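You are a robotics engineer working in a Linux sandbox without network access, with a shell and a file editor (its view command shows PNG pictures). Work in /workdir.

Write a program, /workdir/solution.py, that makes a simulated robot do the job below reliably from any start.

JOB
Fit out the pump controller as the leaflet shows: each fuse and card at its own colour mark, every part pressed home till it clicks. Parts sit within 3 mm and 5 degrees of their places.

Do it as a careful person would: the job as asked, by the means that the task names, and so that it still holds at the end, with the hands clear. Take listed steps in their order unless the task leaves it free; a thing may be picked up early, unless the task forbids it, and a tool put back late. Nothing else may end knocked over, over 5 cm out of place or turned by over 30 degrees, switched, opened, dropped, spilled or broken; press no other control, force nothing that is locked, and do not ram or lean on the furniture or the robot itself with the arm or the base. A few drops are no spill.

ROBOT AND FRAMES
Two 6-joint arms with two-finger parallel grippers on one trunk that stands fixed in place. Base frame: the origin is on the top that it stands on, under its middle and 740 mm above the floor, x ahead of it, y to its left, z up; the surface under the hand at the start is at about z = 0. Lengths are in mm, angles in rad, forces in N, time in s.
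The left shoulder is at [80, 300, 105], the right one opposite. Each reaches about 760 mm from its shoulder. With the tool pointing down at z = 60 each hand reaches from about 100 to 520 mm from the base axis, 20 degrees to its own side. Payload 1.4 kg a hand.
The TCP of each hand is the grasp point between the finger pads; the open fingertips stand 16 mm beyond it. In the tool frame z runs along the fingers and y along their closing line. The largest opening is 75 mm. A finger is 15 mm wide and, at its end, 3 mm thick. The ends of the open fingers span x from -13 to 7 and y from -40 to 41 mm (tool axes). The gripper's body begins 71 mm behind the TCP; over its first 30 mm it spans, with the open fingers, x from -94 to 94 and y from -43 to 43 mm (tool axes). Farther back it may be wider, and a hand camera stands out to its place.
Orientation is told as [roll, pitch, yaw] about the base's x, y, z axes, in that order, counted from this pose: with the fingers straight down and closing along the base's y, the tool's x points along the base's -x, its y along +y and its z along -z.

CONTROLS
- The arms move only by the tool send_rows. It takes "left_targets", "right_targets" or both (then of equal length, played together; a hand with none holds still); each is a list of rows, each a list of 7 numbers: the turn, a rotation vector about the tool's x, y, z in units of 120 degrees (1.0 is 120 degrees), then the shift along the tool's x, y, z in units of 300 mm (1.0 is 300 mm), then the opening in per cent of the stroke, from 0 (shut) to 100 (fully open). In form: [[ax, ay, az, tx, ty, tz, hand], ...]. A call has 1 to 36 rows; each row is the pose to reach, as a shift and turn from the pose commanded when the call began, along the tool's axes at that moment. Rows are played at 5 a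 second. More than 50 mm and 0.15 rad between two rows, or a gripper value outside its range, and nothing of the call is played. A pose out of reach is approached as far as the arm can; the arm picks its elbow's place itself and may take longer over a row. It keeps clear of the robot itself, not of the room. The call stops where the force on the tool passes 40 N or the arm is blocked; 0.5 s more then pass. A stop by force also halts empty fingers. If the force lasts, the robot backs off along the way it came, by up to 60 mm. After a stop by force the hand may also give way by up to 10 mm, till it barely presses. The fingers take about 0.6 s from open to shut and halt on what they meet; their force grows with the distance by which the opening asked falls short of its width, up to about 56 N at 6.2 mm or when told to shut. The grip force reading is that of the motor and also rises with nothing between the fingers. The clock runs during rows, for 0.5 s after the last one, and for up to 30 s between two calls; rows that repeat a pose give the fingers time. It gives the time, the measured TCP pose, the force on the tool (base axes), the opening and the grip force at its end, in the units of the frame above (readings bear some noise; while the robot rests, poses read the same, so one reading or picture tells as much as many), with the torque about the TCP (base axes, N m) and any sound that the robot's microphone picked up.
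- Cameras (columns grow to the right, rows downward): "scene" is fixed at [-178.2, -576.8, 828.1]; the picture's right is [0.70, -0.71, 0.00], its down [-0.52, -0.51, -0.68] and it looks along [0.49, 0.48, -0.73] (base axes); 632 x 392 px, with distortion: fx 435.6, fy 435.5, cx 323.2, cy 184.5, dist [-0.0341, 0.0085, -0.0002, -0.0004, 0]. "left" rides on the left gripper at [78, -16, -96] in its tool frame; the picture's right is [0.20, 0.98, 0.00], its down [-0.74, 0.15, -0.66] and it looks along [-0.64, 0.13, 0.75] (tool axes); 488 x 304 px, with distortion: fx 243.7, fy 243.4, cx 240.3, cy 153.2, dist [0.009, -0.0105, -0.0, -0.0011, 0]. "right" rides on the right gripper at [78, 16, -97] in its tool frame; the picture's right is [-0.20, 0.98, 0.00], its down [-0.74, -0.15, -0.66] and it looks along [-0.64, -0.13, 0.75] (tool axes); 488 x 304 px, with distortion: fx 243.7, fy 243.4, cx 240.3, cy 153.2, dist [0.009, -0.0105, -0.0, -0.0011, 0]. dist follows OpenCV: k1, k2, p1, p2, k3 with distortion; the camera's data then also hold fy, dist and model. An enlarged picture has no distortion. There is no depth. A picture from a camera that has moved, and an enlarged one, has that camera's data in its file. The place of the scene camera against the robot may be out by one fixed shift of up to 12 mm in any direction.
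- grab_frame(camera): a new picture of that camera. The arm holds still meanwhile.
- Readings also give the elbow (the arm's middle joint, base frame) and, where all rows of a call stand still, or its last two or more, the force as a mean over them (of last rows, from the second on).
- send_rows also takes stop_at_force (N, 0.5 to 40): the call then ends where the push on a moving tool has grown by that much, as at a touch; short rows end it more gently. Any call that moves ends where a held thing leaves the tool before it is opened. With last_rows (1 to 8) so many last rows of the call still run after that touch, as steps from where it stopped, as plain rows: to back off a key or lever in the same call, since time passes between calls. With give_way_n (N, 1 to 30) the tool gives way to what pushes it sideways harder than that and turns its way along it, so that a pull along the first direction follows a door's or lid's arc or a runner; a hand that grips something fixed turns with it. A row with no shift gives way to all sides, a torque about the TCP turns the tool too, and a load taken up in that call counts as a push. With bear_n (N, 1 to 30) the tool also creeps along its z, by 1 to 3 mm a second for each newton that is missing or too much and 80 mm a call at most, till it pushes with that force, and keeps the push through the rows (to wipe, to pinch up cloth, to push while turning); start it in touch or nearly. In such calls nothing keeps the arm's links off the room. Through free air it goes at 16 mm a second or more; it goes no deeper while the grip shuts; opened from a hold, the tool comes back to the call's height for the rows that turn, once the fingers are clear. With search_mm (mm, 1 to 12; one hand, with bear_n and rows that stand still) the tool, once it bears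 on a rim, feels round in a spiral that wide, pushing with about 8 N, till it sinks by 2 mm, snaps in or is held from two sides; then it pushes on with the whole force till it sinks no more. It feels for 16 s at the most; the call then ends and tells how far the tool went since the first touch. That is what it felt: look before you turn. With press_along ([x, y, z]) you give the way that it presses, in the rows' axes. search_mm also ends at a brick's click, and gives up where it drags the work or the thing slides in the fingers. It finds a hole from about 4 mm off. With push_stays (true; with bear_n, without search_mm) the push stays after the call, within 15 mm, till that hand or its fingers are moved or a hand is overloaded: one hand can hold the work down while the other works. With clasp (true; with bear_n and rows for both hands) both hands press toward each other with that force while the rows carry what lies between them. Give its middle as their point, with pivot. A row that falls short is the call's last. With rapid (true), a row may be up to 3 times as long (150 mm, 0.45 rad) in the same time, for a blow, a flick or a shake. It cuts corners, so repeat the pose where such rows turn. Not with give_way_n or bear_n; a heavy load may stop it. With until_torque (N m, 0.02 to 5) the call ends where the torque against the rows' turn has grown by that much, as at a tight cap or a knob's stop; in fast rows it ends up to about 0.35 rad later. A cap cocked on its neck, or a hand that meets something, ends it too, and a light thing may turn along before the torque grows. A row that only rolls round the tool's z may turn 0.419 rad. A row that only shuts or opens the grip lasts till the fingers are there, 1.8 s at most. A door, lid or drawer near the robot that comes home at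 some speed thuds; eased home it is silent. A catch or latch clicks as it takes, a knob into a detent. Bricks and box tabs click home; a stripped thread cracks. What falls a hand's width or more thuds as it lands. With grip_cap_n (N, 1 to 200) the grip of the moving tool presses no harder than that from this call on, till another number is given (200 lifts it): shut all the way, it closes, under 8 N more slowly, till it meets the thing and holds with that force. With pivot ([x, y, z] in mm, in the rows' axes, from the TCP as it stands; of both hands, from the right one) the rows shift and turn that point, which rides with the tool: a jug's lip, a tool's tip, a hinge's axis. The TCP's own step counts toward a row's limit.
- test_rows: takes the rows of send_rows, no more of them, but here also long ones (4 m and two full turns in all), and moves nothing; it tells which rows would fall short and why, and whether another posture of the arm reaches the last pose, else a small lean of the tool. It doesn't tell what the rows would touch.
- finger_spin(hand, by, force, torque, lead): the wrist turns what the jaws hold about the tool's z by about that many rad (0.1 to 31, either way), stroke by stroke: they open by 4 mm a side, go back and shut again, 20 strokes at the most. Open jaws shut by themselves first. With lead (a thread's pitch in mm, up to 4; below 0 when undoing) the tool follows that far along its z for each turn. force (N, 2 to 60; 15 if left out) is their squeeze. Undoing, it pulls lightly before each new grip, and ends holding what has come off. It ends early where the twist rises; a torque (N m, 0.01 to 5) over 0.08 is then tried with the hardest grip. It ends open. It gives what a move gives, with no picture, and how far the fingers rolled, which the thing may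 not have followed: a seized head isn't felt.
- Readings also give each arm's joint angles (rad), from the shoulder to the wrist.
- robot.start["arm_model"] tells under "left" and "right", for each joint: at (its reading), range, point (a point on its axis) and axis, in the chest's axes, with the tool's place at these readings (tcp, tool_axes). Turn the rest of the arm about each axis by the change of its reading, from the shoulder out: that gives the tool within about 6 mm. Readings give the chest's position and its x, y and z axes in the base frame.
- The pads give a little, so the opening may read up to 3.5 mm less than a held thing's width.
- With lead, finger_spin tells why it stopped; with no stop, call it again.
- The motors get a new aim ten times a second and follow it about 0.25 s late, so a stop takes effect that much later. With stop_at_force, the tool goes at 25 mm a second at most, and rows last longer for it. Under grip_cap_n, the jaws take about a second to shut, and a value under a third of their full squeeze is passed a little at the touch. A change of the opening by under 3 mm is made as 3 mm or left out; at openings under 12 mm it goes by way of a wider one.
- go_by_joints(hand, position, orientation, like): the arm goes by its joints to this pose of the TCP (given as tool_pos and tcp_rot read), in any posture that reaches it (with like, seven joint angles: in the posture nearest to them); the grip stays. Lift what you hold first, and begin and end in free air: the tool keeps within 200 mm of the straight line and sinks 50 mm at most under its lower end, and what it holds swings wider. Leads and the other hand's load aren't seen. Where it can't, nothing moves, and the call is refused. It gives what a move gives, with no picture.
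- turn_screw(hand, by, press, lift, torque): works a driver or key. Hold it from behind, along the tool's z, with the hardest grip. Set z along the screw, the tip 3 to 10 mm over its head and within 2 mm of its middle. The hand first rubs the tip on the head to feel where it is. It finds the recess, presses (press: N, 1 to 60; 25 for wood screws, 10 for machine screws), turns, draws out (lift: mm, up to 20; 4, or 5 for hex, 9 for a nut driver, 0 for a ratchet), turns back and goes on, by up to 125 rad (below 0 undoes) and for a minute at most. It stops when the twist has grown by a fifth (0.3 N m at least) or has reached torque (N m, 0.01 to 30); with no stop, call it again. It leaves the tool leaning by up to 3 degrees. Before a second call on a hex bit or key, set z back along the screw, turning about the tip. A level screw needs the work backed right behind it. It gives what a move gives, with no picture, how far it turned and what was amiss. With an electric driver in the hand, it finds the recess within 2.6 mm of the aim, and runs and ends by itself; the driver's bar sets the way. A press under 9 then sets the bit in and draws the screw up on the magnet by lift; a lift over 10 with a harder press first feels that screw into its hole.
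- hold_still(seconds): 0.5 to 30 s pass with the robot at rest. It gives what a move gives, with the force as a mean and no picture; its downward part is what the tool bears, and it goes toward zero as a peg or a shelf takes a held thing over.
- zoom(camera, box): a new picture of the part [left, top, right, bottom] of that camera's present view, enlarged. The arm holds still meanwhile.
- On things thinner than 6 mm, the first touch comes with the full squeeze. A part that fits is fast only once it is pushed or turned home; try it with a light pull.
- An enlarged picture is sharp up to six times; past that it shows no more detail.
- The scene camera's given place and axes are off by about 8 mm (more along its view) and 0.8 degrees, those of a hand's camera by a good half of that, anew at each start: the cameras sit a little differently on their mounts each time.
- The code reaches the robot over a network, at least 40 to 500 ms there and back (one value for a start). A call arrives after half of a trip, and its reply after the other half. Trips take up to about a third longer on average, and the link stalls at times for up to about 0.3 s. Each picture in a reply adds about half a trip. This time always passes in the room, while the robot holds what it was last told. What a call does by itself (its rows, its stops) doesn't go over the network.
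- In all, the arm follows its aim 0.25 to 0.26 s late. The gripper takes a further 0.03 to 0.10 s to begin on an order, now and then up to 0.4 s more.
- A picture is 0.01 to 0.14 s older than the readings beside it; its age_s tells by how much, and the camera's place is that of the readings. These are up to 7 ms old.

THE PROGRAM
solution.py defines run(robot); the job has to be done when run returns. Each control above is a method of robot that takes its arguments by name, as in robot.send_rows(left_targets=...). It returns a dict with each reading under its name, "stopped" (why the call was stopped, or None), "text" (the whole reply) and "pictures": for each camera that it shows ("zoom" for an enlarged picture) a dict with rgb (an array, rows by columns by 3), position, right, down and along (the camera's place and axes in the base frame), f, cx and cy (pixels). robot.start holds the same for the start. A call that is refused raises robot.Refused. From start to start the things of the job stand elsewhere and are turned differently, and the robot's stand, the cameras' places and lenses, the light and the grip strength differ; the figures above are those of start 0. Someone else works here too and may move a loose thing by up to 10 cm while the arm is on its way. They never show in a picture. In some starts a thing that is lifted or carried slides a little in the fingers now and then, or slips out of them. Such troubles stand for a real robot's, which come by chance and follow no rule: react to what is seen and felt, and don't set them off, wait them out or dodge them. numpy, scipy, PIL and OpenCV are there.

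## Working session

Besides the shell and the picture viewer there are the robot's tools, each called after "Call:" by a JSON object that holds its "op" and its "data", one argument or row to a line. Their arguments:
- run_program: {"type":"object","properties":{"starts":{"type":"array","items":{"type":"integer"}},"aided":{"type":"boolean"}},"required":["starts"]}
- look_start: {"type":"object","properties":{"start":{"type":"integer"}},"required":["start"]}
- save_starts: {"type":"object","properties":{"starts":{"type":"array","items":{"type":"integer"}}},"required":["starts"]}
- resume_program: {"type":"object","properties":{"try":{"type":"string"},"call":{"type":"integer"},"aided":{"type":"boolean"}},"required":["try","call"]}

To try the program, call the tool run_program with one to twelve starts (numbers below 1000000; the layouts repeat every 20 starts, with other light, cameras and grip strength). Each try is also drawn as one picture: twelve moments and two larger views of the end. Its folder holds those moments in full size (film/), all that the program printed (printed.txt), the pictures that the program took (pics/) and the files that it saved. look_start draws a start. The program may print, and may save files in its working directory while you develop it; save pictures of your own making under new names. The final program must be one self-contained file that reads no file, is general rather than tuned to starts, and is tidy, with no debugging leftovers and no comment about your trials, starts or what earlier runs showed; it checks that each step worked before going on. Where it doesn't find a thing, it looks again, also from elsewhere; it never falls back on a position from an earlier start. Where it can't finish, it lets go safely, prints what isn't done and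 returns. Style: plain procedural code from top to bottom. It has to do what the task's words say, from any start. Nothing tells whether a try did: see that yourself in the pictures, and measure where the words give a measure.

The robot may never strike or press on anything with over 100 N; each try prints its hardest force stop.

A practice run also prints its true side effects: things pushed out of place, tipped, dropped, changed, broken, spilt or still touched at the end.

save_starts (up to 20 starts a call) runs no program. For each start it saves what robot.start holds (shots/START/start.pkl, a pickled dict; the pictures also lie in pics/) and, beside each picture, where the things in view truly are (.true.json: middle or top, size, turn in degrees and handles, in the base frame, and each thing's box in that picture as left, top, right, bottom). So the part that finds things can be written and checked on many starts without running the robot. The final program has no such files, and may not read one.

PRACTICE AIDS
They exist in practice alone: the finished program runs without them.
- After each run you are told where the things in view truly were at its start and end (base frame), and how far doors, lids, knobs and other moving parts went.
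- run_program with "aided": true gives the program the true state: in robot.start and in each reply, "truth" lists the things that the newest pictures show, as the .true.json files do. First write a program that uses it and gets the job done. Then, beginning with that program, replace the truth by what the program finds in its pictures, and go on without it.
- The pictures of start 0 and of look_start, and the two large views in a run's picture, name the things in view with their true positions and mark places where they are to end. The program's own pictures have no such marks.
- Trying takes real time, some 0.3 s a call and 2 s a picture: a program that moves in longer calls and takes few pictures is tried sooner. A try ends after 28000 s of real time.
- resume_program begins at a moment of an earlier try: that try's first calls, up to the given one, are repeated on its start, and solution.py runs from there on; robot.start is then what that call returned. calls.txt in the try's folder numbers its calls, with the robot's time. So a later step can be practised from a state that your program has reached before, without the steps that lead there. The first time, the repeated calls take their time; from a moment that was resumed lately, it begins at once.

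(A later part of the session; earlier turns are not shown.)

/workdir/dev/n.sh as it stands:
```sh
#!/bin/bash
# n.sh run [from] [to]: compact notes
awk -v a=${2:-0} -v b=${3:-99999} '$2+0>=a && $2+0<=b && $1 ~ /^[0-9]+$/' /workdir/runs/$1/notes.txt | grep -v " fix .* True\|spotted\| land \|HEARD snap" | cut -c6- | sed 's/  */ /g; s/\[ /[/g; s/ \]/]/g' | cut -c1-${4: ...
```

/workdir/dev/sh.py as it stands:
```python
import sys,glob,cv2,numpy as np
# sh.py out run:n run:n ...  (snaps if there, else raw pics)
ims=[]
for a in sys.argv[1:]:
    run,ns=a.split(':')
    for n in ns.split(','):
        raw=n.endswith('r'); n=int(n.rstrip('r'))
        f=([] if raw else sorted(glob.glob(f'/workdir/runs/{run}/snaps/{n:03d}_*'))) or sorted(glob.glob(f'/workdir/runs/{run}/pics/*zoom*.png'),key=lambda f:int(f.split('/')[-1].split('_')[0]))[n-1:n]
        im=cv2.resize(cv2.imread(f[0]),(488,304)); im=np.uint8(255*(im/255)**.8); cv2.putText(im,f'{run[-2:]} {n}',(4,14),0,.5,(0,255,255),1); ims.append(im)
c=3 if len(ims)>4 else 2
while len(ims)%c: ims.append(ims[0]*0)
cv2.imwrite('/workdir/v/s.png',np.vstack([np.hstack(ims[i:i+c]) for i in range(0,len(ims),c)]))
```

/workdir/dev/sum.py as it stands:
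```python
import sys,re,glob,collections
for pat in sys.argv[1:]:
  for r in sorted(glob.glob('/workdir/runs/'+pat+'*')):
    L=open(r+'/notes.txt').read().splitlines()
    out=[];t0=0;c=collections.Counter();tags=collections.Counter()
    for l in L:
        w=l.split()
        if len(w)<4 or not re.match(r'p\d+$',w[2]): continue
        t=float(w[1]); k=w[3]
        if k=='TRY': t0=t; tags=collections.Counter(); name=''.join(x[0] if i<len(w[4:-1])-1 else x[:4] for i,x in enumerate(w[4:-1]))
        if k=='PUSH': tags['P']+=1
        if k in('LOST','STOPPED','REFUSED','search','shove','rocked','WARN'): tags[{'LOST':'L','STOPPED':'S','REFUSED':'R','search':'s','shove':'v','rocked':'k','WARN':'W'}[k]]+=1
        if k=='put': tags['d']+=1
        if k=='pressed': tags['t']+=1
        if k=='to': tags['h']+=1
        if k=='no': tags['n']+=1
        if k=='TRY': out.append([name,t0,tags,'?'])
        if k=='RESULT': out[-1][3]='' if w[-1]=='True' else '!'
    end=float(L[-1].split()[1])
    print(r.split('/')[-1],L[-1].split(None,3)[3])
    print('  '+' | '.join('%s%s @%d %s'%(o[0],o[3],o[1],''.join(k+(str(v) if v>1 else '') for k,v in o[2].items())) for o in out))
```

Call:
{"op": "run_program", "data": {
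  "starts": [130,131,132,133,134,135,136,137,138,139],
  "aided": true
}}

```text
start 130: the program ran to its end; ended at 2318 s after 1300 calls; force stops 0; side effects: none; picture: runs/029_start130/film.png
truly, at the start (base frame, mm): converter module middle [470.0, 377.0, 18.0], turned 155.0 degrees; wireless module middle [228.0, 367.0, 16.0], turned 91.0 degrees; processor module middle [530.0, 303.0, 17.0], turned 7.0 degrees; finned cooler middle [144.0, 361.0, 11.0], turned 111.0 degrees; red blade fuse middle [228.0, -332.0, 11.0], turned 57.0 degrees; blue blade fuse middle [371.0, -440.0, 3.0], turned -140.0 degrees; green blade fuse middle [304.0, -316.0, 11.0], turned -74.0 degrees; terminal plug middle [279.0, -437.0, 7.0], turned 2.0 degrees; terminal plug middle [200.0, -427.0, 7.0], turned 77.0 degrees; terminal plug middle [183.0, -362.0, 7.0], turned -67.0 degrees; cube relay middle [466.0, -77.0, 21.0], turned 102.0 degrees; cube relay middle [395.0, -248.0, 29.0], turned -90.0 degrees; cube relay middle [507.0, -272.0, 21.0], turned 175.0 degrees; cube relay middle [459.0, -273.0, 21.0], turned -112.0 degrees; red output card middle [312.0, 231.0, 18.0], turned -69.0 degrees; white sensor card middle [191.0, 202.0, 9.0], turned 30.0 degrees
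truly, at the end (base frame, mm): converter module middle [383.0, 31.0, 34.0], turned -90.0 degrees; wireless module middle [279.0, 33.0, 32.0], turned -90.0 degrees; processor module middle [280.0, 99.0, 33.0], turned -90.0 degrees; finned cooler middle [280.0, 97.0, 46.0], turned -90.0 degrees; red blade fuse middle [332.0, -13.0, 33.0], turned 90.0 degrees; yellow blade fuse middle [332.0, -49.0, 33.0], turned -90.0 degrees; blue blade fuse middle [331.0, -85.0, 33.0], turned 90.0 degrees; green blade fuse middle [331.0, -121.0, 33.0], turned 90.0 degrees; terminal plug middle [278.0, -13.0, 35.0], turned -90.0 degrees; terminal plug middle [278.0, -49.0, 35.0], turned -90.0 degrees; terminal plug middle [277.0, -85.0, 35.0], turned -90.0 degrees; cube relay middle [383.0, -49.0, 42.0], turned -90.0 degrees; cube relay middle [384.0, -13.0, 42.0], turned -90.0 degrees; cube relay middle [383.0, -121.0, 42.0], turned -89.0 degrees; cube relay middle [383.0, -86.0, 42.0], turned -89.0 degrees; red output card middle [396.0, 98.0, 46.0], turned -90.0 degrees
All parts are fitted.

start 131: the program ran to its end; ended at 2971 s after 1673 calls; force stops 0; side effects: none; picture: runs/029_start131/film.png
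truly, at the start (base frame, mm): converter module middle [363.0, 309.0, 13.0], turned -168.0 degrees; wireless module middle [293.0, 273.0, 16.0], turned -133.0 degrees; processor module middle [423.0, 291.0, 16.0], turned 91.0 degrees; finned cooler middle [235.0, 287.0, 14.0], turned 127.0 degrees; red blade fuse middle [302.0, -438.0, 11.0], turned 0.0 degrees; yellow blade fuse middle [338.0, -319.0, 11.0], turned 174.0 degrees; blue blade fuse middle [360.0, -526.0, 3.0], turned 160.0 degrees; green blade fuse middle [248.0, -372.0, 11.0], turned -95.0 degrees; terminal plug middle [303.0, -280.0, 15.0], turned 53.0 degrees; terminal plug middle [289.0, -522.0, 7.0], turned -118.0 degrees; terminal plug middle [177.0, -441.0, 7.0], turned -128.0 degrees; terminal plug middle [234.0, -502.0, 7.0], turned 162.0 degrees; cube relay middle [488.0, -272.0, 21.0], turned -144.0 degrees; cube relay middle [434.0, -330.0, 21.0], turned -149.0 degrees; cube relay middle [496.0, -371.0, 21.0], turned 140.0 degrees; cube relay middle [395.0, -458.0, 29.0], turned -90.0 degrees
truly, at the end (base frame, mm): converter module middle [384.0, -70.0, 34.0], turned -90.0 degrees; wireless module middle [280.0, -68.0, 32.0], turned -90.0 degrees; processor module middle [280.0, -2.0, 33.0], turned -90.0 degrees; finned cooler middle [280.0, -4.0, 46.0], turned 90.0 degrees; red blade fuse middle [332.0, -114.0, 33.0], turned -90.0 degrees; yellow blade fuse middle [332.0, -150.0, 33.0], turned 90.0 degrees; blue blade fuse middle [332.0, -186.0, 33.0], turned -90.0 degrees; green blade fuse middle [332.0, -222.0, 33.0], turned -90.0 degrees; terminal plug middle [278.0, -114.0, 35.0], turned -90.0 degrees; terminal plug middle [278.0, -186.0, 35.0], turned -90.0 degrees; terminal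 plug middle [278.0, -150.0, 35.0], turned -90.0 degrees; terminal plug middle [278.0, -222.0, 35.0], turned -90.0 degrees; cube relay middle [384.0, -222.0, 42.0], turned -90.0 degrees; cube relay middle [384.0, -186.0, 42.0], turned -90.0 degrees; cube relay middle [384.0, -114.0, 42.0], turned -90.0 degrees; cube relay middle [384.0, -150.0, 42.0], turned -90.0 degrees
All parts are fitted.

start 132: the program ran to its end; ended at 2229 s after 1307 calls; force stops 1, the hardest at 40 N; side effects: none; picture: runs/029_start132/film.png
truly, at the start (base frame, mm): converter module middle [492.0, 325.0, 18.0], turned -167.0 degrees; wireless module middle [304.0, 332.0, 16.0], turned -129.0 degrees; processor module middle [367.0, 327.0, 18.0], turned 96.0 degrees; finned cooler middle [203.0, 354.0, 11.0], turned -151.0 degrees; red blade fuse middle [349.0, -336.0, 11.0], turned -96.0 degrees; yellow blade fuse middle [325.0, -242.0, 20.0], turned -90.0 degrees; blue blade fuse middle [259.0, -459.0, 3.0], turned 86.0 degrees; green blade fuse middle [347.0, -287.0, 11.0], turned -52.0 degrees; terminal plug middle [193.0, -161.0, 8.0], turned 49.0 degrees; terminal plug middle [187.0, -384.0, 7.0], turned -175.0 degrees; terminal plug middle [381.0, -463.0, 7.0], turned -10.0 degrees; terminal plug middle [338.0, -493.0, 7.0], turned -21.0 degrees; cube relay middle [456.0, -244.0, 21.0], turned 125.0 degrees; cube relay middle [436.0, -313.0, 21.0], turned 112.0 degrees; cube relay middle [503.0, -313.0, 21.0], turned 170.0 degrees; cube relay middle [395.0, -408.0, 29.0], turned -90.0 degrees
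truly, at the end (base frame, mm): converter module middle [384.0, -20.0, 34.0], turned -90.0 degrees; wireless module middle [280.0, -18.0, 32.0], turned -90.0 degrees; processor module middle [280.0, 48.0, 33.0], turned -90.0 degrees; finned cooler middle [280.0, 46.0, 46.0], turned 90.0 degrees; red blade fuse middle [332.0, -64.0, 33.0], turned 90.0 degrees; yellow blade fuse middle [332.0, -100.0, 34.0], turned -90.0 degrees; blue blade fuse middle [332.0, -136.0, 33.0], turned -90.0 degrees; green blade fuse middle [332.0, -172.0, 33.0], turned -90.0 degrees; terminal plug middle [278.0, -172.0, 36.0], turned -90.0 degrees; terminal plug middle [278.0, -136.0, 35.0], turned -90.0 degrees; terminal plug middle [278.0, -100.0, 35.0], turned -90.0 degrees; terminal plug middle [278.0, -64.0, 35.0], turned -90.0 degrees; cube relay middle [384.0, -100.0, 42.0], turned -89.0 degrees; cube relay middle [384.0, -136.0, 42.0], turned -89.0 degrees; cube relay middle [384.0, -172.0, 42.0], turned -90.0 degrees; cube relay middle [384.0, -64.0, 42.0], turned -90.0 degrees
All parts are fitted.

start 133: the program ran to its end; ended at 1787 s after 1087 calls; force stops 0; side effects: none; picture: runs/029_start133/film.png
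truly, at the start (base frame, mm): converter module middle [477.0, 364.0, 18.0], turned -92.0 degrees; wireless module middle [182.0, 375.0, 8.0], turned 152.0 degrees; processor module middle [449.0, 287.0, 17.0], turned 104.0 degrees; finned cooler middle [294.0, 426.0, 15.0], turned 100.0 degrees; red blade fuse middle [337.0, -286.0, 11.0], turned 146.0 degrees; yellow blade fuse middle [358.0, -157.0, 11.0], turned 148.0 degrees; blue blade fuse middle [364.0, -439.0, 3.0], turned 138.0 degrees; green blade fuse middle [226.0, -201.0, 11.0], turned -43.0 degrees; terminal plug middle [169.0, -93.0, 7.0], turned -58.0 degrees; terminal plug middle [301.0, -232.0, 15.0], turned -111.0 degrees; terminal plug middle [257.0, -365.0, 7.0], turned 135.0 degrees; terminal plug middle [193.0, -247.0, 7.0], turned 135.0 degrees; cube relay middle [503.0, -93.0, 21.0], turned -153.0 degrees; cube relay middle [478.0, -173.0, 21.0], turned 125.0 degrees; cube relay middle [427.0, -171.0, 21.0], turned 138.0 degrees; cube relay middle [503.0, -223.0, 21.0], turned 153.0 degrees
truly, at the end (base frame, mm): converter module middle [384.0, 80.0, 34.0], turned -90.0 degrees; wireless module middle [280.0, 82.0, 32.0], turned -90.0 degrees; processor module middle [280.0, 148.0, 33.0], turned -90.0 degrees; finned cooler middle [280.0, 146.0, 46.0], turned 90.0 degrees; red blade fuse middle [332.0, 36.0, 33.0], turned 90.0 degrees; yellow blade fuse middle [332.0, 0.0, 33.0], turned -90.0 degrees; blue blade fuse middle [332.0, -36.0, 33.0], turned -90.0 degrees; green blade fuse middle [332.0, -72.0, 33.0], turned -90.0 degrees; terminal plug middle [278.0, -36.0, 35.0], turned -90.0 degrees; terminal plug middle [278.0, 36.0, 35.0], turned -90.0 degrees; terminal plug middle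 [278.0, -72.0, 35.0], turned -90.0 degrees; terminal plug middle [278.0, 0.0, 35.0], turned -90.0 degrees; cube relay middle [384.0, 0.0, 42.0], turned -90.0 degrees; cube relay middle [384.0, -36.0, 42.0], turned -90.0 degrees; cube relay middle [384.0, -72.0, 42.0], turned -90.0 degrees; cube relay middle [384.0, 36.0, 42.0], turned -90.0 degrees
All parts are fitted.

start 134: the program ran to its end; ended at 2839 s after 1478 calls; force stops 0; side effects: none; picture: runs/029_start134/film.png
truly, at the start (base frame, mm): converter module middle [495.0, 45.0, 18.0], turned 28.0 degrees; wireless module middle [228.0, 53.0, 16.0], turned -146.0 degrees; processor module middle [481.0, -18.0, 17.0], turned 15.0 degrees; finned cooler middle [112.0, 91.0, 11.0], turned -48.0 degrees; yellow blade fuse middle [325.0, -442.0, 20.0], turned -90.0 degrees; blue blade fuse middle [336.0, -644.0, 6.0], turned 171.0 degrees; green blade fuse middle [343.0, -487.0, 11.0], turned -6.0 degrees; terminal plug middle [238.0, -436.0, 15.0], turned -16.0 degrees; terminal plug middle [228.0, -680.0, 7.0], turned -121.0 degrees; terminal plug middle [196.0, -495.0, 8.0], turned 133.0 degrees; terminal plug middle [194.0, -643.0, 7.0], turned 156.0 degrees; cube relay middle [515.0, -233.0, 21.0], turned 167.0 degrees; cube relay middle [475.0, -491.0, 21.0], turned 142.0 degrees; cube relay middle [395.0, -554.0, 29.0], turned -90.0 degrees; cube relay middle [449.0, -542.0, 21.0], turned 127.0 degrees; red output card middle [301.0, -3.0, 12.0], turned -87.0 degrees
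truly, at the end (base frame, mm): converter module middle [384.0, -220.0, 34.0], turned -90.0 degrees; wireless module middle [280.0, -218.0, 32.0], turned -90.0 degrees; processor module middle [280.0, -152.0, 33.0], turned -90.0 degrees; finned cooler middle [280.0, -154.0, 46.0], turned -90.0 degrees; red blade fuse middle [332.0, -264.0, 34.0], turned -90.0 degrees; yellow blade fuse middle [332.0, -300.0, 33.0], turned -90.0 degrees; blue blade fuse middle [332.0, -336.0, 33.0], turned 90.0 degrees; green blade fuse middle [332.0, -372.0, 33.0], turned 90.0 degrees; terminal plug middle [278.0, -264.0, 35.0], turned -90.0 degrees; terminal plug middle [278.0, -336.0, 35.0], turned -90.0 degrees; terminal plug middle [278.0, -372.0, 35.0], turned -90.0 degrees; terminal plug middle [278.0, -300.0, 35.0], turned -90.0 degrees; cube relay middle [384.0, -336.0, 42.0], turned -90.0 degrees; cube relay middle [384.0, -300.0, 42.0], turned -90.0 degrees; cube relay middle [384.0, -264.0, 42.0], turned -90.0 degrees; cube relay middle [384.0, -372.0, 42.0], turned -90.0 degrees
All parts are fitted.

start 135: the program ran to its end; ended at 2052 s after 1179 calls; force stops 0; side effects: none; picture: runs/029_start135/film.png
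truly, at the start (base frame, mm): converter module middle [515.0, 289.0, 18.0], turned 14.0 degrees; wireless module middle [179.0, 300.0, 8.0], turned -95.0 degrees; processor module middle [524.0, 214.0, 17.0], turned 20.0 degrees; finned cooler middle [249.0, 319.0, 19.0], turned 90.0 degrees; red blade fuse middle [299.0, -347.0, 11.0], turned 114.0 degrees; yellow blade fuse middle [356.0, -230.0, 11.0], turned 14.0 degrees; blue blade fuse middle [297.0, -506.0, 3.0], turned -55.0 degrees; green blade fuse middle [352.0, -275.0, 11.0], turned 99.0 degrees; terminal plug middle [202.0, -231.0, 9.0], turned 90.0 degrees; terminal plug middle [401.0, -443.0, 12.0], turned -96.0 degrees; terminal plug middle [291.0, -428.0, 15.0], turned -75.0 degrees; terminal plug middle [337.0, -386.0, 17.0], turned 130.0 degrees; cube relay middle [482.0, -166.0, 21.0], turned -119.0 degrees; cube relay middle [427.0, -289.0, 21.0], turned 133.0 degrees; cube relay middle [499.0, -276.0, 21.0], turned 98.0 degrees; cube relay middle [458.0, -341.0, 21.0], turned -133.0 degrees
truly, at the end (base frame, mm): converter module middle [384.0, -20.0, 34.0], turned -90.0 degrees; wireless module middle [280.0, -18.0, 32.0], turned -90.0 degrees; processor module middle [280.0, 48.0, 33.0], turned -90.0 degrees; finned cooler middle [280.0, 46.0, 46.0], turned 90.0 degrees; red blade fuse middle [332.0, -64.0, 33.0], turned 90.0 degrees; yellow blade fuse middle [332.0, -100.0, 33.0], turned 90.0 degrees; blue blade fuse middle [332.0, -136.0, 33.0], turned -90.0 degrees; green blade fuse middle [332.0, -172.0, 33.0], turned -90.0 degrees; terminal plug middle [278.0, -172.0, 35.0], turned -90.0 degrees; terminal plug middle [278.0, -136.0, 35.0], turned -90.0 degrees; terminal plug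 middle [278.0, -100.0, 35.0], turned -90.0 degrees; terminal plug middle [278.0, -64.0, 35.0], turned -90.0 degrees; cube relay middle [384.0, -100.0, 42.0], turned -90.0 degrees; cube relay middle [384.0, -136.0, 42.0], turned -90.0 degrees; cube relay middle [384.0, -172.0, 42.0], turned -90.0 degrees; cube relay middle [384.0, -64.0, 42.0], turned -90.0 degrees
All parts are fitted.

start 136: the program ran to its end; ended at 2249 s after 1268 calls; force stops 0; side effects: none; picture: runs/029_start136/film.png
truly, at the start (base frame, mm): converter module middle [493.0, 308.0, 18.0], turned 59.0 degrees; wireless module middle [279.0, 333.0, 11.0], turned -98.0 degrees; processor module middle [480.0, 193.0, 17.0], turned -39.0 degrees; finned cooler middle [206.0, 345.0, 9.0], turned -120.0 degrees; red blade fuse middle [235.0, -385.0, 11.0], turned 73.0 degrees; yellow blade fuse middle [344.0, -235.0, 11.0], turned 116.0 degrees; blue blade fuse middle [308.0, -495.0, 3.0], turned 177.0 degrees; green blade fuse middle [226.0, -300.0, 11.0], turned 83.0 degrees; terminal plug middle [160.0, -191.0, 7.0], turned -120.0 degrees; terminal plug middle [232.0, -347.0, 15.0], turned -87.0 degrees; terminal plug middle [260.0, -445.0, 8.0], turned -33.0 degrees; cube relay middle [503.0, -157.0, 21.0], turned -149.0 degrees; cube relay middle [404.0, -325.0, 29.0], turned 48.0 degrees; cube relay middle [476.0, -310.0, 21.0], turned -102.0 degrees; cube relay middle [395.0, -408.0, 29.0], turned -90.0 degrees; red output card middle [295.0, 148.0, 12.0], turned 86.0 degrees
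truly, at the end (base frame, mm): converter module middle [384.0, -20.0, 34.0], turned -90.0 degrees; wireless module middle [280.0, -18.0, 32.0], turned -90.0 degrees; processor module middle [280.0, 48.0, 33.0], turned -90.0 degrees; finned cooler middle [280.0, 46.0, 46.0], turned 90.0 degrees; red blade fuse middle [332.0, -64.0, 33.0], turned 90.0 degrees; yellow blade fuse middle [332.0, -100.0, 33.0], turned 90.0 degrees; blue blade fuse middle [332.0, -136.0, 33.0], turned 90.0 degrees; green blade fuse middle [332.0, -172.0, 33.0], turned 90.0 degrees; terminal plug middle [278.0, -172.0, 35.0], turned -90.0 degrees; terminal plug middle [278.0, -64.0, 35.0], turned -90.0 degrees; terminal plug middle [278.0, -100.0, 35.0], turned -90.0 degrees; terminal plug middle [278.0, -136.0, 35.0], turned -90.0 degrees; cube relay middle [384.0, -172.0, 42.0], turned -89.0 degrees; cube relay middle [384.0, -64.0, 42.0], turned -90.0 degrees; cube relay middle [384.0, -136.0, 42.0], turned -89.0 degrees; cube relay middle [384.0, -100.0, 42.0], turned -89.0 degrees
All parts are fitted.

start 137: the program ran to its end; ended at 2507 s after 1297 calls; force stops 0; side effects: none; picture: runs/029_start137/film.png
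truly, at the start (base frame, mm): converter module middle [390.0, 359.0, 10.0], turned 38.0 degrees; processor module middle [535.0, 214.0, 17.0], turned 32.0 degrees; finned cooler middle [318.0, 327.0, 19.0], turned -148.0 degrees; red blade fuse middle [293.0, -327.0, 11.0], turned -152.0 degrees; blue blade fuse middle [294.0, -474.0, 3.0], turned -171.0 degrees; terminal plug middle [179.0, -235.0, 7.0], turned 23.0 degrees; terminal plug middle [158.0, -274.0, 7.0], turned 117.0 degrees; terminal plug middle [164.0, -332.0, 7.0], turned 121.0 degrees; terminal plug middle [375.0, -454.0, 7.0], turned -59.0 degrees; cube relay middle [478.0, -253.0, 21.0], turned -139.0 degrees; cube relay middle [395.0, -298.0, 29.0], turned -90.0 degrees; cube relay middle [510.0, -299.0, 21.0], turned -177.0 degrees; cube relay middle [447.0, -329.0, 21.0], turned -145.0 degrees; white sensor card middle [125.0, 41.0, 4.0], turned 106.0 degrees; yellow input card middle [378.0, 190.0, 17.0], turned -98.0 degrees; controller kit board middle [375.0, -50.0, 11.0], turned -90.0 degrees
truly, at the end (base frame, mm): converter module middle [384.0, -20.0, 34.0], turned -90.0 degrees; wireless module middle [280.0, -18.0, 32.0], turned -90.0 degrees; processor module middle [280.0, 48.0, 33.0], turned -90.0 degrees; finned cooler middle [280.0, 46.0, 46.0], turned -90.0 degrees; red blade fuse middle [332.0, -64.0, 33.0], turned 90.0 degrees; yellow blade fuse middle [332.0, -100.0, 33.0], turned -90.0 degrees; blue blade fuse middle [332.0, -136.0, 33.0], turned -90.0 degrees; green blade fuse middle [332.0, -172.0, 34.0], turned -90.0 degrees; terminal plug middle [278.0, -100.0, 35.0], turned -90.0 degrees; terminal plug middle [278.0, -136.0, 35.0], turned -90.0 degrees;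 terminal plug middle [278.0, -172.0, 35.0], turned -90.0 degrees; terminal plug middle [278.0, -64.0, 35.0], turned -90.0 degrees; cube relay middle [384.0, -100.0, 42.0], turned -90.0 degrees; cube relay middle [384.0, -64.0, 42.0], turned -90.0 degrees; cube relay middle [384.0, -172.0, 42.0], turned -90.0 degrees; cube relay middle [384.0, -136.0, 42.0], turned -90.0 degrees
All parts are fitted.

start 138: the program ran to its end; ended at 2117 s after 1216 calls; force stops 0; side effects: none; picture: runs/029_start138/film.png
truly, at the start (base frame, mm): converter module middle [411.0, 224.0, 18.0], turned 42.0 degrees; processor module middle [454.0, 105.0, 17.0], turned 150.0 degrees; finned cooler middle [278.0, 213.0, 19.0], turned -2.0 degrees; red blade fuse middle [288.0, -457.0, 11.0], turned -42.0 degrees; yellow blade fuse middle [325.0, -342.0, 20.0], turned -90.0 degrees; blue blade fuse middle [139.0, -564.0, 3.0], turned -46.0 degrees; green blade fuse middle [253.0, -376.0, 11.0], turned -70.0 degrees; terminal plug middle [207.0, -323.0, 14.0], turned -137.0 degrees; terminal plug middle [355.0, -401.0, 15.0], turned 7.0 degrees; terminal plug middle [305.0, -564.0, 7.0], turned -75.0 degrees; terminal plug middle [210.0, -395.0, 15.0], turned 52.0 degrees; cube relay middle [520.0, -313.0, 21.0], turned -134.0 degrees; cube relay middle [395.0, -398.0, 29.0], turned -90.0 degrees; cube relay middle [448.0, -420.0, 21.0], turned 172.0 degrees; cube relay middle [395.0, -508.0, 29.0], turned -90.0 degrees; red output card middle [213.0, 75.0, 12.0], turned -17.0 degrees
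truly, at the end (base frame, mm): converter module middle [384.0, -120.0, 34.0], turned -90.0 degrees; wireless module middle [280.0, -118.0, 32.0], turned -90.0 degrees; processor module middle [280.0, -52.0, 33.0], turned -90.0 degrees; finned cooler middle [280.0, -54.0, 46.0], turned 90.0 degrees; red blade fuse middle [332.0, -164.0, 33.0], turned 90.0 degrees; yellow blade fuse middle [332.0, -200.0, 33.0], turned 90.0 degrees; blue blade fuse middle [332.0, -236.0, 33.0], turned 90.0 degrees; green blade fuse middle [332.0, -272.0, 33.0], turned -90.0 degrees; terminal plug middle [278.0, -236.0, 35.0], turned -90.0 degrees; terminal plug middle [278.0, -164.0, 35.0], turned -90.0 degrees; terminal plug middle [278.0, -272.0, 35.0], turned -90.0 degrees; terminal plug middle [278.0, -200.0, 35.0], turned -90.0 degrees; cube relay middle [384.0, -272.0, 42.0], turned -90.0 degrees; cube relay middle [384.0, -164.0, 42.0], turned -90.0 degrees; cube relay middle [384.0, -236.0, 42.0], turned -90.0 degrees; cube relay middle [384.0, -200.0, 42.0], turned -90.0 degrees
All parts are fitted.

start 139: the program ran to its end; ended at 2673 s after 1303 calls; force stops 0; side effects: none; picture: runs/029_start139/film.png
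truly, at the start (base frame, mm): converter module middle [423.0, 288.0, 19.0], turned 71.0 degrees; wireless module middle [199.0, 251.0, 9.0], turned -12.0 degrees; processor module middle [528.0, 315.0, 17.0], turned -75.0 degrees; finned cooler middle [264.0, 324.0, 19.0], turned -133.0 degrees; red blade fuse middle [232.0, -351.0, 11.0], turned -70.0 degrees; yellow blade fuse middle [344.0, -246.0, 11.0], turned -10.0 degrees; blue blade fuse middle [268.0, -385.0, 11.0], turned 82.0 degrees; green blade fuse middle [287.0, -281.0, 11.0], turned 126.0 degrees; terminal plug middle [172.0, -244.0, 7.0], turned 126.0 degrees; terminal plug middle [187.0, -411.0, 7.0], turned -148.0 degrees; terminal plug middle [251.0, -450.0, 7.0], turned 173.0 degrees; terminal plug middle [359.0, -490.0, 7.0], turned 75.0 degrees; cube relay middle [475.0, -153.0, 21.0], turned -173.0 degrees; cube relay middle [509.0, -325.0, 21.0], turned 127.0 degrees; cube relay middle [482.0, -269.0, 21.0], turned 116.0 degrees; cube relay middle [491.0, -413.0, 21.0], turned 117.0 degrees
truly, at the end (base frame, mm): converter module middle [384.0, -20.0, 35.0], turned -90.0 degrees; wireless module middle [280.0, -18.0, 32.0], turned -90.0 degrees; processor module middle [280.0, 48.0, 33.0], turned -90.0 degrees; finned cooler middle [280.0, 46.0, 46.0], turned -90.0 degrees; red blade fuse middle [332.0, -64.0, 33.0], turned 90.0 degrees; yellow blade fuse middle [332.0, -100.0, 33.0], turned 90.0 degrees; blue blade fuse middle [332.0, -136.0, 34.0], turned -90.0 degrees; green blade fuse middle [332.0, -172.0, 33.0], turned -90.0 degrees; terminal plug middle [278.0, -136.0, 35.0], turned -90.0 degrees; terminal plug middle [278.0, -64.0, 35.0], turned -90.0 degrees; terminal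 plug middle [278.0, -100.0, 35.0], turned -90.0 degrees; terminal plug middle [278.0, -172.0, 35.0], turned -90.0 degrees; cube relay middle [384.0, -136.0, 42.0], turned -90.0 degrees; cube relay middle [384.0, -64.0, 42.0], turned -90.0 degrees; cube relay middle [384.0, -172.0, 42.0], turned -90.0 degrees; cube relay middle [384.0, -100.0, 42.0], turned -90.0 degrees
All parts are fitted.
```

```bash
cd /workdir && cp -r src dev/src_bak6 && python dev/sum.py 029; grep -h HEARD runs/029_*/notes.txt | awk '{$1=$2=$3=""; print}' | sort | uniq -c; grep -h "STOPPED" runs/029_*/notes.txt | cut -c1-130;  grep -h "shove" runs/029_*/notes.txt | awk '{if($4=="shove"){printf "\n%s | ", $0} else printf "%s", $5}' | sed 's/^ *[0-9]* *//' | cut -c1-130
```

```text
029_start130 cpu 254.63 wall 5134.99 MB 451.53
  wire @149 P | conv @245 h2P | proc @360 h2P | cool? @475 v | cool @498 P | rfuse @560 h2P | yfuse @676 hP | gfuse @763 hW10S3P2 | bfuse @914 hP | plug @1002 hP | plug @1096 hP | plug @1211 h6SLP | plug @1426 hP | rela @1523 P | rela @1591 hP | rela @1691 h2P | rela @1805 h2P | rcard @1926 h2P | ycard @2046 hP | wcard? @2133 W | wcard @2152 h2Pt
029_start131 cpu 340.50 wall 6237.35 MB 349.67
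  wire @154 h2P | conv @307 s2hP3 | proc? @689  | proc @716 sh2P | cool @872 P | yfuse? @938  | gfuse! @944 s2d | rfuse @1129 hP | bfuse @1242 h3P | yfuse @1396 s2hP | gfuse @1630 hP | plug @1727 h2P | plug @1842 h3P | plug @1990 h2P | plug @2105 h2P | rela @2227 h2P | rela @2353 P | rela @2416 h2P | rela @2548 h2P | rcard @2664 hP | ycard @2755 hP | wcard @2851 h2P
029_start132 cpu 266.51 wall 5053.17 MB 353.70
  wire @148 h2P | conv? @288  | conv @306 sP | proc @388 h2P | cool @497 hP | yfuse @579 SP | rfuse @638 hP | gfuse! @729 hS2Pd | bfuse @840 h2P | gfuse @955 h2P | plug @1078 hP | plug @1161 h2P | plug @1276 hP | plug @1366 P | rela @1436 P3 | rela @1595 h2P | rela @1718 h2P | rela? @1826  | rela @1848 h2P | rcard @1957 hP | wcard @2045 hP | ycard @2128 hP
029_start133 cpu 211.21 wall 3830.05 MB 362.27
  wire @143 P | conv @234 P | proc @296 P | cool @368 P | rfuse @420 hP | gfuse @503 h2P | yfuse @597 hP | bfuse @681 hP | plug @772 hP | plug @862 h2P | plug @973 hP | plug @1058 hP | rela @1142 hP | rela @1235 hP | rela @1319 hP | rela @1405 h2P | ycard @1527 P2 | rcard @1627 P | wcard @1684 hP
029_start134 cpu 304.35 wall 5722.06 MB 353.56
  wire @175 P | conv! @265 P6d | conv @508 P | proc @573 h2P | cool @714 P | yfuse @783 PS | rfuse @845 P | gfuse? @912 v | bfuse! @938 d | bfuse! @974 hd | gfuse! @1043 d | gfuse @1082 hP | bfuse @1161 h2P | plug @1289 h2P | plug! @1414 h7nd | plug @1681 h2P | plug @1816 h2P | plug @1954 h2P | rela @2069 P | rela @2145 h2P | rela @2273 h3P | rela @2414 h2P | ycard @2546 hP | rcard @2647 hP | wcard @2741 hP
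029_start135 cpu 239.24 wall 4306.10 MB 354.30
  wire @149 P | conv @240 P | proc @311 P | cool @367 Pt | gfuse @462 h2P | rfuse! @582 hd | yfuse @638 hP | bfuse @721 W2h2P | rfuse @855 hP | plug @941 hP | plug @1035 h2P | plug @1142 h2P | plug @1256 h2P | rela @1373 hP | rela @1461 h2P | rela @1584 h2P | rela @1714 h2P | rcard @1826 P | ycard @1893 P | wcard @1949 hP
029_start136 cpu 254.32 wall 4608.85 MB 347.98
  wire @141 h2P | conv @288 P | proc @362 P | cool @432 h2P | gfuse @553 h2P | yfuse @670 h2P | rfuse @792 h2P | bfuse @910 h2P | plug @1035 hP | plug @1118 h2P | plug @1241 h2P | plug? @1365  | plug @1384 shP | rela @1518 h2P | rela @1643 P | rela @1708 h2P | rela @1817 h2P | ycard @1935 hP | rcard @2035 hP | wcard @2125 h2P
029_start137 cpu 271.29 wall 5322.88 MB 354.92
  wire @166 h2P | conv @314 shP | proc @474 P | cool @555 P | gfuse @623 P | yfuse @697 PS | rfuse @771 hP | bfuse! @860 hP | bfuse @958 t | plug? @1027  | plug @1058 hP | plug? @1149 v | plug @1182 hP | plug @1293 sh2P | plug @1447 h2P | rela @1598 P | rela @1679 h2P | rela @1815 h2P | rela @1938 h2P | rcard @2063 hP | ycard @2171 hP | wcard! @2292 hSL | wcard @2361 shP
029_start138 cpu 249.32 wall 4911.12 MB 353.76
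  wire @150 h2P | conv @297 h2P | proc @417 P | cool @482 P | yfuse @555 P | gfuse? @615 v | rfuse @636 hP | bfuse @720 h2P | gfuse! @838 d | gfuse @868 h2P | plug @983 h2P | plug @1097 h3P | plug @1220 h3P | plug @1351 h2P | rela @1470 P | rela @1548 P | rela @1607 h2P | rela @1735 h2P | ycard @1845 hP | rcard @1930 hP | wcard @2018 hP
029_start139 cpu 265.01 wall 5727.19 MB 359.33
  wire @176 h2P | conv @335 P | proc @408 P | cool @481 P | gfuse @549 h2P | bfuse? @690 v | yfuse? @716 v | rfuse @742 hP | bfuse @840 h2P | yfuse? @978 v | yfuse @1005 hP | plug @1102 hP | plug @1207 hP | plug? @1312  | plug @1333 h2P | plug! @1468 sh5SL | plug @1689 shP | rela @1838 hP | rela @1957 h2P | rela @2095 h2P | rela @2241 h2P | rcard @2383 P | ycard @2450 hP | wcard @2553 hP
      2    HEARD pop
    192    HEARD snap
      1    HEARD thud
 478  857.5 p152 STOPPED stopped in row 5 (left hand): the arm was blocked; the commanded pose is now the measured one
 494  885.4 p154 STOPPED stopped in row 8 (left hand): the arm was blocked; the commanded pose is now the measured one
 512  913.2 p159 STOPPED stopped in row 6 (left hand): the held thing left the tool; the commanded pose is now the measured one
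 774 1380.3 p234 STOPPED stopped in row 1 (left hand): the held thing left the tool; the commanded pose is now the measured one
 362  634.7 p123 STOPPED stopped in row 5 (right hand): the force on the tool passed its limit at 40 N (the readings are from afte
 461  795.8 p151 STOPPED stopped in row 10 (left hand): the arm was blocked; the commanded pose is now the measured one
 481  829.2 p154 STOPPED stopped in row 5 (left hand): the arm was blocked; the commanded pose is now the measured one
 450  844.0 p139 STOPPED stopped in row 2 (right hand): the held thing left the tool; the commanded pose is now the measured one
 399  769.8 p129 STOPPED stopped in row 3 (right hand): the held thing left the tool; the commanded pose is now the measured one
1225 2359.8 p355 STOPPED stopped in row 5 (right hand): the held thing left the tool; the commanded pose is now the measured one
 821 1681.5 p250 STOPPED stopped in row 1 (left hand): the held thing left the tool; the commanded pose is now the measured one

483.0 p86 shove cooler left 2.82 [ 8.8  32.84  0.  ] [-0.14 -0.54 -0.83] | 29.37
920.9 p155 shove green fuse right 1.80 [  8.8  -32.84   0.  ] [ 0.  0. -1.] | 31.40
1159.2 p188 shove plug right 0.48 [ 29.44 -17.     0.  ] [-0.48  0.28 -0.83] | 29.61
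622.1 p115 shove green fuse right 2.57 [-18.   0.   0.] [ 0.  0. -1.] | 16.74
698.1 p112 shove blue fuse right 1.57 [34.  0.  0.] [ 0.  0. -1.] | 31.14
725.1 p115 shove yellow fuse right 3.03 [  6.47 -24.15   0.  ] [ 0.  0. -1.] | 20.77
986.3 p152 shove yellow fuse right 1.76 [17.39  4.66  0.  ] [ 0.  0. -1.] | 16.34
```

```bash
cd /workdir && grep -n "pop" runs/029_*/notes.txt; f(){ echo "== $1"; dev/n.sh 029_start$1 $2 $3 170 | grep -v "study\|crept\|giver" | cut -c1-150 | tail -$4; }; f 130 835 914 60
```

```text
runs/029_start135/notes.txt:231: 242  420.9 p88 HEARD pop
runs/029_start135/notes.txt:245: 249  432.3 p88 HEARD pop
== 130
 838.1 p146 fix left False 0.21 461 68.41 [0.02 -0.01 -0.29] [-4.47 6.84 0.07]
 840.4 p146 WARN left hand out of reach, approached as far as the arm can
 840.4 p147 fix left False 0.14 456 107.40 [0.06 -0.05 -1.71] [-2.17 1.75 0.08]
 840.4 p148 fix left False 0.23 457 82.82 [-0.01 -0.03 -1.15] [-5.47 6.49 -0.75]
 842.6 p148 WARN left hand out of reach, approached as far as the arm can
 842.6 p149 fix left False 0.14 457 126.15 [0.07 -0.09 -1.84] [-2.4 2.03 0.19]
 842.6 p150 fix left False 0.23 456 95.06 [-0.02 -0.03 -1.11] [-5.44 6.69 -0.87]
 844.8 p150 WARN left hand out of reach, approached as far as the arm can
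 844.8 p151 fix left False 0.14 457 143.03 [0.05 -0.05 -1.44] [-2.5 1.52 -0.1]
 844.8 p152 fix left False 0.23 453 105.90 [0.03 -0.06 -1.11] [-5.2 6.56 -0.5]
 847.0 p152 WARN left hand out of reach, approached as far as the arm can
 847.9 p152 WARN left hand out of reach, approached as far as the arm can
 848.9 p152 WARN left hand out of reach, approached as far as the arm can
 849.8 p152 WARN left hand out of reach, approached as far as the arm can
 854.0 p152 aimed [2.8, -4.3, 21.1] [-0.12 -0.11 0.03 -0.17 0.26 0.28]
 854.0 p152 stage 0 -7.40
 855.7 p152 aimed [1.6, -1.3, 23.2] [-0.12 -0.21 -0.06 -0.69 0.5 -0.92]
 855.7 p152 stage 4 -7.85
 857.5 p152 STOPPED stopped in row 5 (left hand): the arm was blocked; the commanded pose is now the measured one
 857.5 p152 aimed [-0.5, 0.3, 1.7] [-3.62 -3.09 0.01 9.85 -10.09 7.15]
 857.5 p152 stage 9 1.27
 860.4 p152 aimed [0.3, -1.1, 1.9] [0. -0. 0. -0.19 0.21 -0.69]
 860.4 p152 stage 0 -0.60
 862.0 p152 aimed [5.4, -6.4, 7.2] [0.12 -0.01 -0.12 -1.04 -0.12 -1.08]
 862.0 p152 stage 4 -0.19
 863.7 p152 aimed [0.2, -1.0, 8.1] [0.4 -0.03 -0.12 -1.3 0.31 -2.8]
 863.7 p152 stage 9 -0.91
 865.5 p152 aimed [0.0, -0.6, 14.1] [0.58 0.07 -0.21 -1.9 0.99 -3.93]
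 865.5 p152 stage 14 -1.05
 867.2 p152 aimed [-1.5, 0.8, 17.7] [0.93 0.32 -0.23 -2.55 1.83 -5.1]
 867.2 p152 stage 19 -1.24
 868.9 p152 aimed [-0.9, -0.8, 23.1] [1.34 0.61 -0.26 -3.98 3.22 -8.05]
 868.9 p152 stage 25 -3.02
 870.6 p152 aimed [0.0, -1.9, 28.0] [2.04 0.9 -0.41 -4.77 3.97 -13.74]
 870.6 p152 stage 31 -7.57
 872.2 p152 aimed [-1.1, -0.2, 26.8] [2.04 0.9 -0.41 -4.76 4.07 -13.84]
 875.1 p152 aimed [-0.1, -0.7, 3.4] [0.21 -0.34 -0.09 -0.23 0.8 -1.14]
 876.8 p152 aimed [-0.1, -0.9, 0.8] [0.2 -0.5 -0.17 -0.65 0.6 -0.75]
 876.8 p152 PUSH green fuse 0 False -0.66 [2.99 4.31 -0.57 -6.76 -0.11 -0.66] (0, 0)
 876.8 p153 in hand 0.68 0.49 53 [-0.73 -0.17 0.06 0.24 -0.04 -0.62] 0.00
 879.2 p154 in hand 0.62 0.44 61 [-0.66 -0.01 0.03 0.2 -0.07 -0.3] 0.00
 885.4 p154 STOPPED stopped in row 8 (left hand): the arm was blocked; the commanded pose is now the measured one
 888.9 p155 watcher [0.87 -0. -0.5] 0.17
 888.9 p156 fix right False 0.22 390 14.34 [-0.04 -0. 0.02] [-0. 0.58 0.08]
 888.9 p157 watched True 0.63 -0.46 91 [-2.82 1.7 1.39 -0.83 4.76 -1.15]
 893.9 p158 fix left False 0.31 501 2.78 [0.02 0.07 -0.05] [-1.07 -0.5 -0.24]
 893.9 p159 fix left False 0.36 437 2.25 [-0.04 0.12 -0.07] [-1.25 -0.69 -0.32]
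 898.9 p159 aimed [0.6, -1.2, 6.2] [-0.12 -0.05 -0.04 -0.57 0.09 -0.92]
 898.9 p159 stage 0 7.62
 900.6 p159 aimed [-3.7, 4.7, 6.5] [-0.22 0.25 0.28 -1.53 0.08 -2.53]
 900.6 p159 stage 4 6.78
 902.3 p159 aimed [-0.3, 0.1, 13.3] [-0.1 0.41 0.35 -1.66 0.64 -4.18]
 902.3 p159 stage 9 6.08
 904.1 p159 aimed [-4.1, 4.1, 15.9] [0.41 0.57 0.45 -2.71 2.52 -10.75]
 904.1 p159 stage 14 0.46
 905.8 p159 aimed [-0.4, -0.7, 20.2] [0.47 0.56 0.45 -3.18 2.16 -11.56]
 907.5 p159 aimed [1.1, -2.8, 7.9] [0.13 0.48 0.6 -1.15 0.77 -7.84]
 909.2 p159 aimed [1.9, -1.2, 7.3] [0.02 0.73 0.93 -1.43 0.3 -7.16]
 909.2 p159 PUSH green fuse 1 True 1.37 [0.32 -0.54 0.82 1.79 0.25 1.37] (0, 0)
 913.2 p159 STOPPED stopped in row 6 (left hand): the held thing left the tool; the commanded pose is now the measured one
```

```bash
cd /workdir && f(){ echo "== $1"; dev/n.sh 029_start$1 $2 $3 170 | grep -v "study\|crept\|giver" | cut -c1-150 | tail -$4; }; f 132 600 640 22; f 132 780 840 30
```

```text
== 132
 603.8 p117 before pick 0.55 1.94 [-0.1 -0.13 0.16 0.08 -0.01 0.]
 603.8 p117 pick right 5 1.60 [0. 0. -1.] [-5.2 -193.33 34.5]
 610.4 p117 shut 4.20 5.05
 612.2 p118 in hand 0.37 2.18 25 [0.07 -2.12 -0.07 1.19 -0.09 0.] 0.00
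 612.2 p118 plan yellow fuse 0.35 ('right', 'x', 0.93, 0.4)
 615.3 p120 in hand 0.56 2.40 21 [0.07 0.59 -0.06 -0.27 -0.1 -0.25] 0.00
 622.3 p121 watcher [0.75 -0.43 -0.5] -0.26
 622.3 p122 watched True 0.62 0.02 43 [0.04 0.15 -0.07 -0.33 -0.45 0.11]
 629.8 p123 aimed [0.7, 0.8, 3.5] [0.11 -0.01 -0.06 -0.29 0.42 -1.23]
 629.8 p123 stage 0 6.29
 631.4 p123 aimed [1.2, 1.9, 8.2] [0.28 -0.11 0.1 -0.56 0.65 -2.37]
 631.4 p123 stage 4 5.53
 633.0 p123 aimed [-0.1, -0.6, 10.9] [0.39 -0.06 0.04 -0.97 0.77 -3.49]
 633.0 p123 stage 9 4.90
 634.7 p123 STOPPED stopped in row 5 (right hand): the force on the tool passed its limit at 40 N (the readings are from after the
 634.7 p123 aimed [0.6, 1.0, 1.8] [0.11 -0.16 0.17 -0.1 0.44 -6.75]
 634.7 p123 stage 14 2.14
 635.7 p123 PUSH yellow fuse 0 True 0.98 [0.02 -0.48 0.24 -0.97 0.51 0.98] (0, 0)
 638.5 p124 seated? yellow fuse 0.61 2.48 [-0.4 -0.06 0.1 0.03 0.03 1.]
 638.5 p124 RESULT yellow fuse True
 638.5 p124 TRY red fuse 1
== 132
 783.8 p148 in hand 0.55 0.00 28 [0.09 -6.77 0.03 -0.96 0.08 -0.62] 0.00
 783.8 p148 plan green fuse 4.82 ('left', 'x', 0.92, 4.8)
 788.5 p149 fix left False 0.13 473 3.83 [-0.02 -0.09 0.02] [0.64 -0.06 0.13]
 788.5 p151 in hand 0.62 0.66 50 [-0.79 -8.55 0.4 -0.8 0.32 -2.31] 0.00
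 795.8 p151 STOPPED stopped in row 10 (left hand): the arm was blocked; the commanded pose is now the measured one
 799.1 p152 watcher [0.87 -0. -0.5] 0.12
 799.1 p153 fix right False 0.18 387 14.66 [0.07 0.01 -0.06] [0.5 0.78 -0.8]
 799.1 p154 watched True 0.38 -0.63 58 [-0.13 -0.03 0.03 0.05 -0.1 0.08]
 822.6 p154 aimed [-2.3, 1.2, 13.2] [0.11 0.1 0.08 -0.55 1.18 -0.69]
 822.6 p154 stage 0 0.15
 824.2 p154 aimed [-2.3, 1.0, 16.3] [0.26 0.37 0. -1.69 2.22 -1.95]
 824.2 p154 stage 4 -0.28
 825.8 p154 aimed [-2.6, 1.1, 20.1] [0.53 0.77 0.4 -3.57 4.52 -4.69]
 825.8 p154 stage 9 -2.01
 827.4 p154 aimed [-1.9, 2.4, 25.6] [0.68 1.21 0.34 -4.93 5.62 -6.53]
 827.4 p154 stage 14 -2.83
 829.2 p154 STOPPED stopped in row 5 (left hand): the arm was blocked; the commanded pose is now the measured one
 829.2 p154 aimed [-4.0, 9.2, -1.2] [-0.67 0.94 0.31 -4.7 2.53 1.2]
 829.2 p154 stage 19 5.98
 830.3 p154 PUSH green fuse 0 False 4.65 [-1.19 0.55 0.19 -15.42 20.81 4.65] (0, 0)
 831.5 p155 in hand 0.47 0.36 55 [-0.27 15.59 0.04 1.75 0.02 -0.13] 0.00
```

```bash
cd /workdir && awk '$2>795 && $2<840' runs/029_start130/notes.txt | cut -c1-170 | head -48; awk '$2>783 && $2<823' runs/029_start132/notes.txt | cut -c1-170 | head -24; python dev/sh.py 029_start130:137r,138r,139r,140r,141,146r 029_start132:149r,150r,154
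```

```text
 431  797.3 p133 in hand 0.60 2.34 153 [ 0.25  3.92  0.55  0.12 -0.29 -0.33] 0.00
 434  803.0 p134 to take 0.71 -1.28 47 [-1.63  4.53 -0.68  0.62 -0.81 -0.13]
 438  809.2 p134 crept [-0.38 -0.41  0.08]
 438  809.2 p134 giver pushed 0.17 0.00
 439  810.5 p134 shut 3.90 5.05
 443  817.4 p135 in hand 0.68 -0.18 59 [-0.18 -1.05  0.03  0.49  0.04 -0.95] 0.00
 443  817.4 p135 plan green fuse 2.35 ('left', 'x', 0.9, 2.3)
 445  822.7 p136 fix left True 0.68 524 3.13 [-0.05 -0.03 -0.03] [ 0.57 -1.89 -0.03]
 446  822.7 p137 in hand 0.62 0.53 61 [-0.47 -3.61  0.03  0.11  0.   -0.61] 0.00
 449  829.2 p138 fix left False 0.12 485 2.62 [-0.    0.01 -0.02] [-0.29 -0.02 -0.  ]
 450  829.2 p139 fix left False 0.16 464 2.29 [ 0.01  0.   -0.05] [-0.51 -0.28 -0.05]
 451  832.7 p139 watcher [ 0.75  0.43 -0.5 ] -0.30
 452  832.7 p140 fix right True 0.47 381 14.31 [ 0.03  0.28 -0.  ] [-0.8   0.21  0.93]
 452  832.7 p140 watched True 0.00 0.00 0 [ 0. -0. -0.  0. -0.  0.]
 453  834.1 p140 WARN left hand out of reach, approached as far as the arm can
 453  834.1 p140 land 0.70 [ -0.07   1.12 -20.06] 1.14
 454  834.1 p141 fix left False 0.13 464 10.73 [ 0.02 -0.01 -0.24] [-2.03 -1.41  0.07]
 455  834.1 p142 fix left False 0.18 461 17.92 [-0.01  0.   -0.1 ] [-3.14  8.57 -0.04]
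 455  834.1 p142 land 0 [ -0.05   1.1  -20.07] 1.12
 456  835.9 p142 WARN left hand out of reach, approached as far as the arm can
 456  835.9 p142 land 0.70 [  0.23   1.17 -18.77] 1.22
 457  835.9 p143 fix left False 0.16 464 52.31 [-0.02  0.02  2.44] [-0.97  0.35  0.15]
 458  835.9 p144 fix left False 0.19 449 50.00 [ 0.03 -0.02 -1.55] [-3.69  9.08 -0.16]
 458  835.9 p144 land 0 [  0.25   1.15 -18.78] 1.21
 459  838.1 p144 WARN left hand out of reach, approached as far as the arm can
 459  838.1 p144 land 0.70 [ -0.15   0.84 -16.63] 0.89
 460  838.1 p145 fix left False 0.15 453 84.27 [ 0.01 -0.   -0.36] [-2.08  0.92 -0.04]
 461  838.1 p146 fix left False 0.21 461 68.41 [ 0.02 -0.01 -0.29] [-4.47  6.84  0.07]
 461  838.1 p146 land 0 [ -0.13   0.83 -16.64] 0.87
 455  783.8 p148 in hand 0.55 0.00 28 [ 0.09 -6.77  0.03 -0.96  0.08 -0.62] 0.00
 455  783.8 p148 plan green fuse 4.82 ('left', 'x', 0.92, 4.8)
 457  788.5 p149 fix left False 0.13 473 3.83 [-0.02 -0.09  0.02] [ 0.64 -0.06  0.13]
 458  788.5 p150 fix left True 0.63 337 3.00 [ 0.04 -0.02  0.06] [ 2.24 -0.23 -1.36]
 459  788.5 p151 in hand 0.62 0.66 50 [-0.79 -8.55  0.4  -0.8   0.32 -2.31] 0.00
 461  795.8 p151 STOPPED stopped in row 10 (left hand): the arm was blocked; the commanded pose is now the measured one
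 462  795.8 p152 fix left True 0.59 432 3.39 [ 0.01  0.07 -0.13] [-0.54 -2.08  0.17]
 463  799.1 p152 watcher [ 0.87 -0.   -0.5 ] 0.12
 464  799.1 p153 fix right False 0.18 387 14.66 [ 0.07  0.01 -0.06] [ 0.5   0.78 -0.8 ]
 465  799.1 p154 fix right True 0.58 220 3.29 [-0.1   0.35  0.19] [-1.43  0.75 -1.78]
 465  799.1 p154 watched True 0.38 -0.63 58 [-0.13 -0.03  0.03  0.05 -0.1   0.08]
 466  801.7 p154 land 0.70 [-11.77  15.32  -4.04] 19.35
 467  803.5 p154 land 0.70 [-13.25  20.54  -3.55] 24.46
 468  805.7 p154 land 0.70 [-11.66  20.15  -2.  ] 23.28
 469  807.5 p154 land 0.70 [-11.55  20.59  -5.32] 23.61
 470  809.4 p154 land 0.70 [-10.04  17.4   -4.99] 20.10
 471  811.2 p154 land 0.70 [-9.86 17.72 -4.78] 20.28
 472  813.0 p154 land 0.70 [-11.17  20.03  -5.85] 22.94
 473  814.8 p154 land 0.70 [-9.17 16.18 -2.18] 18.61
 474  816.6 p154 land 0.70 [-11.44  19.98  -6.15] 23.03
 475  818.4 p154 land 0.70 [-10.4   18.41  -5.78] 21.16
 477  822.6 p154 aimed [-2.3, 1.2, 13.2] [ 0.11  0.1   0.08 -0.55  1.18 -0.69]
 477  822.6 p154 stage 0 0.15
```

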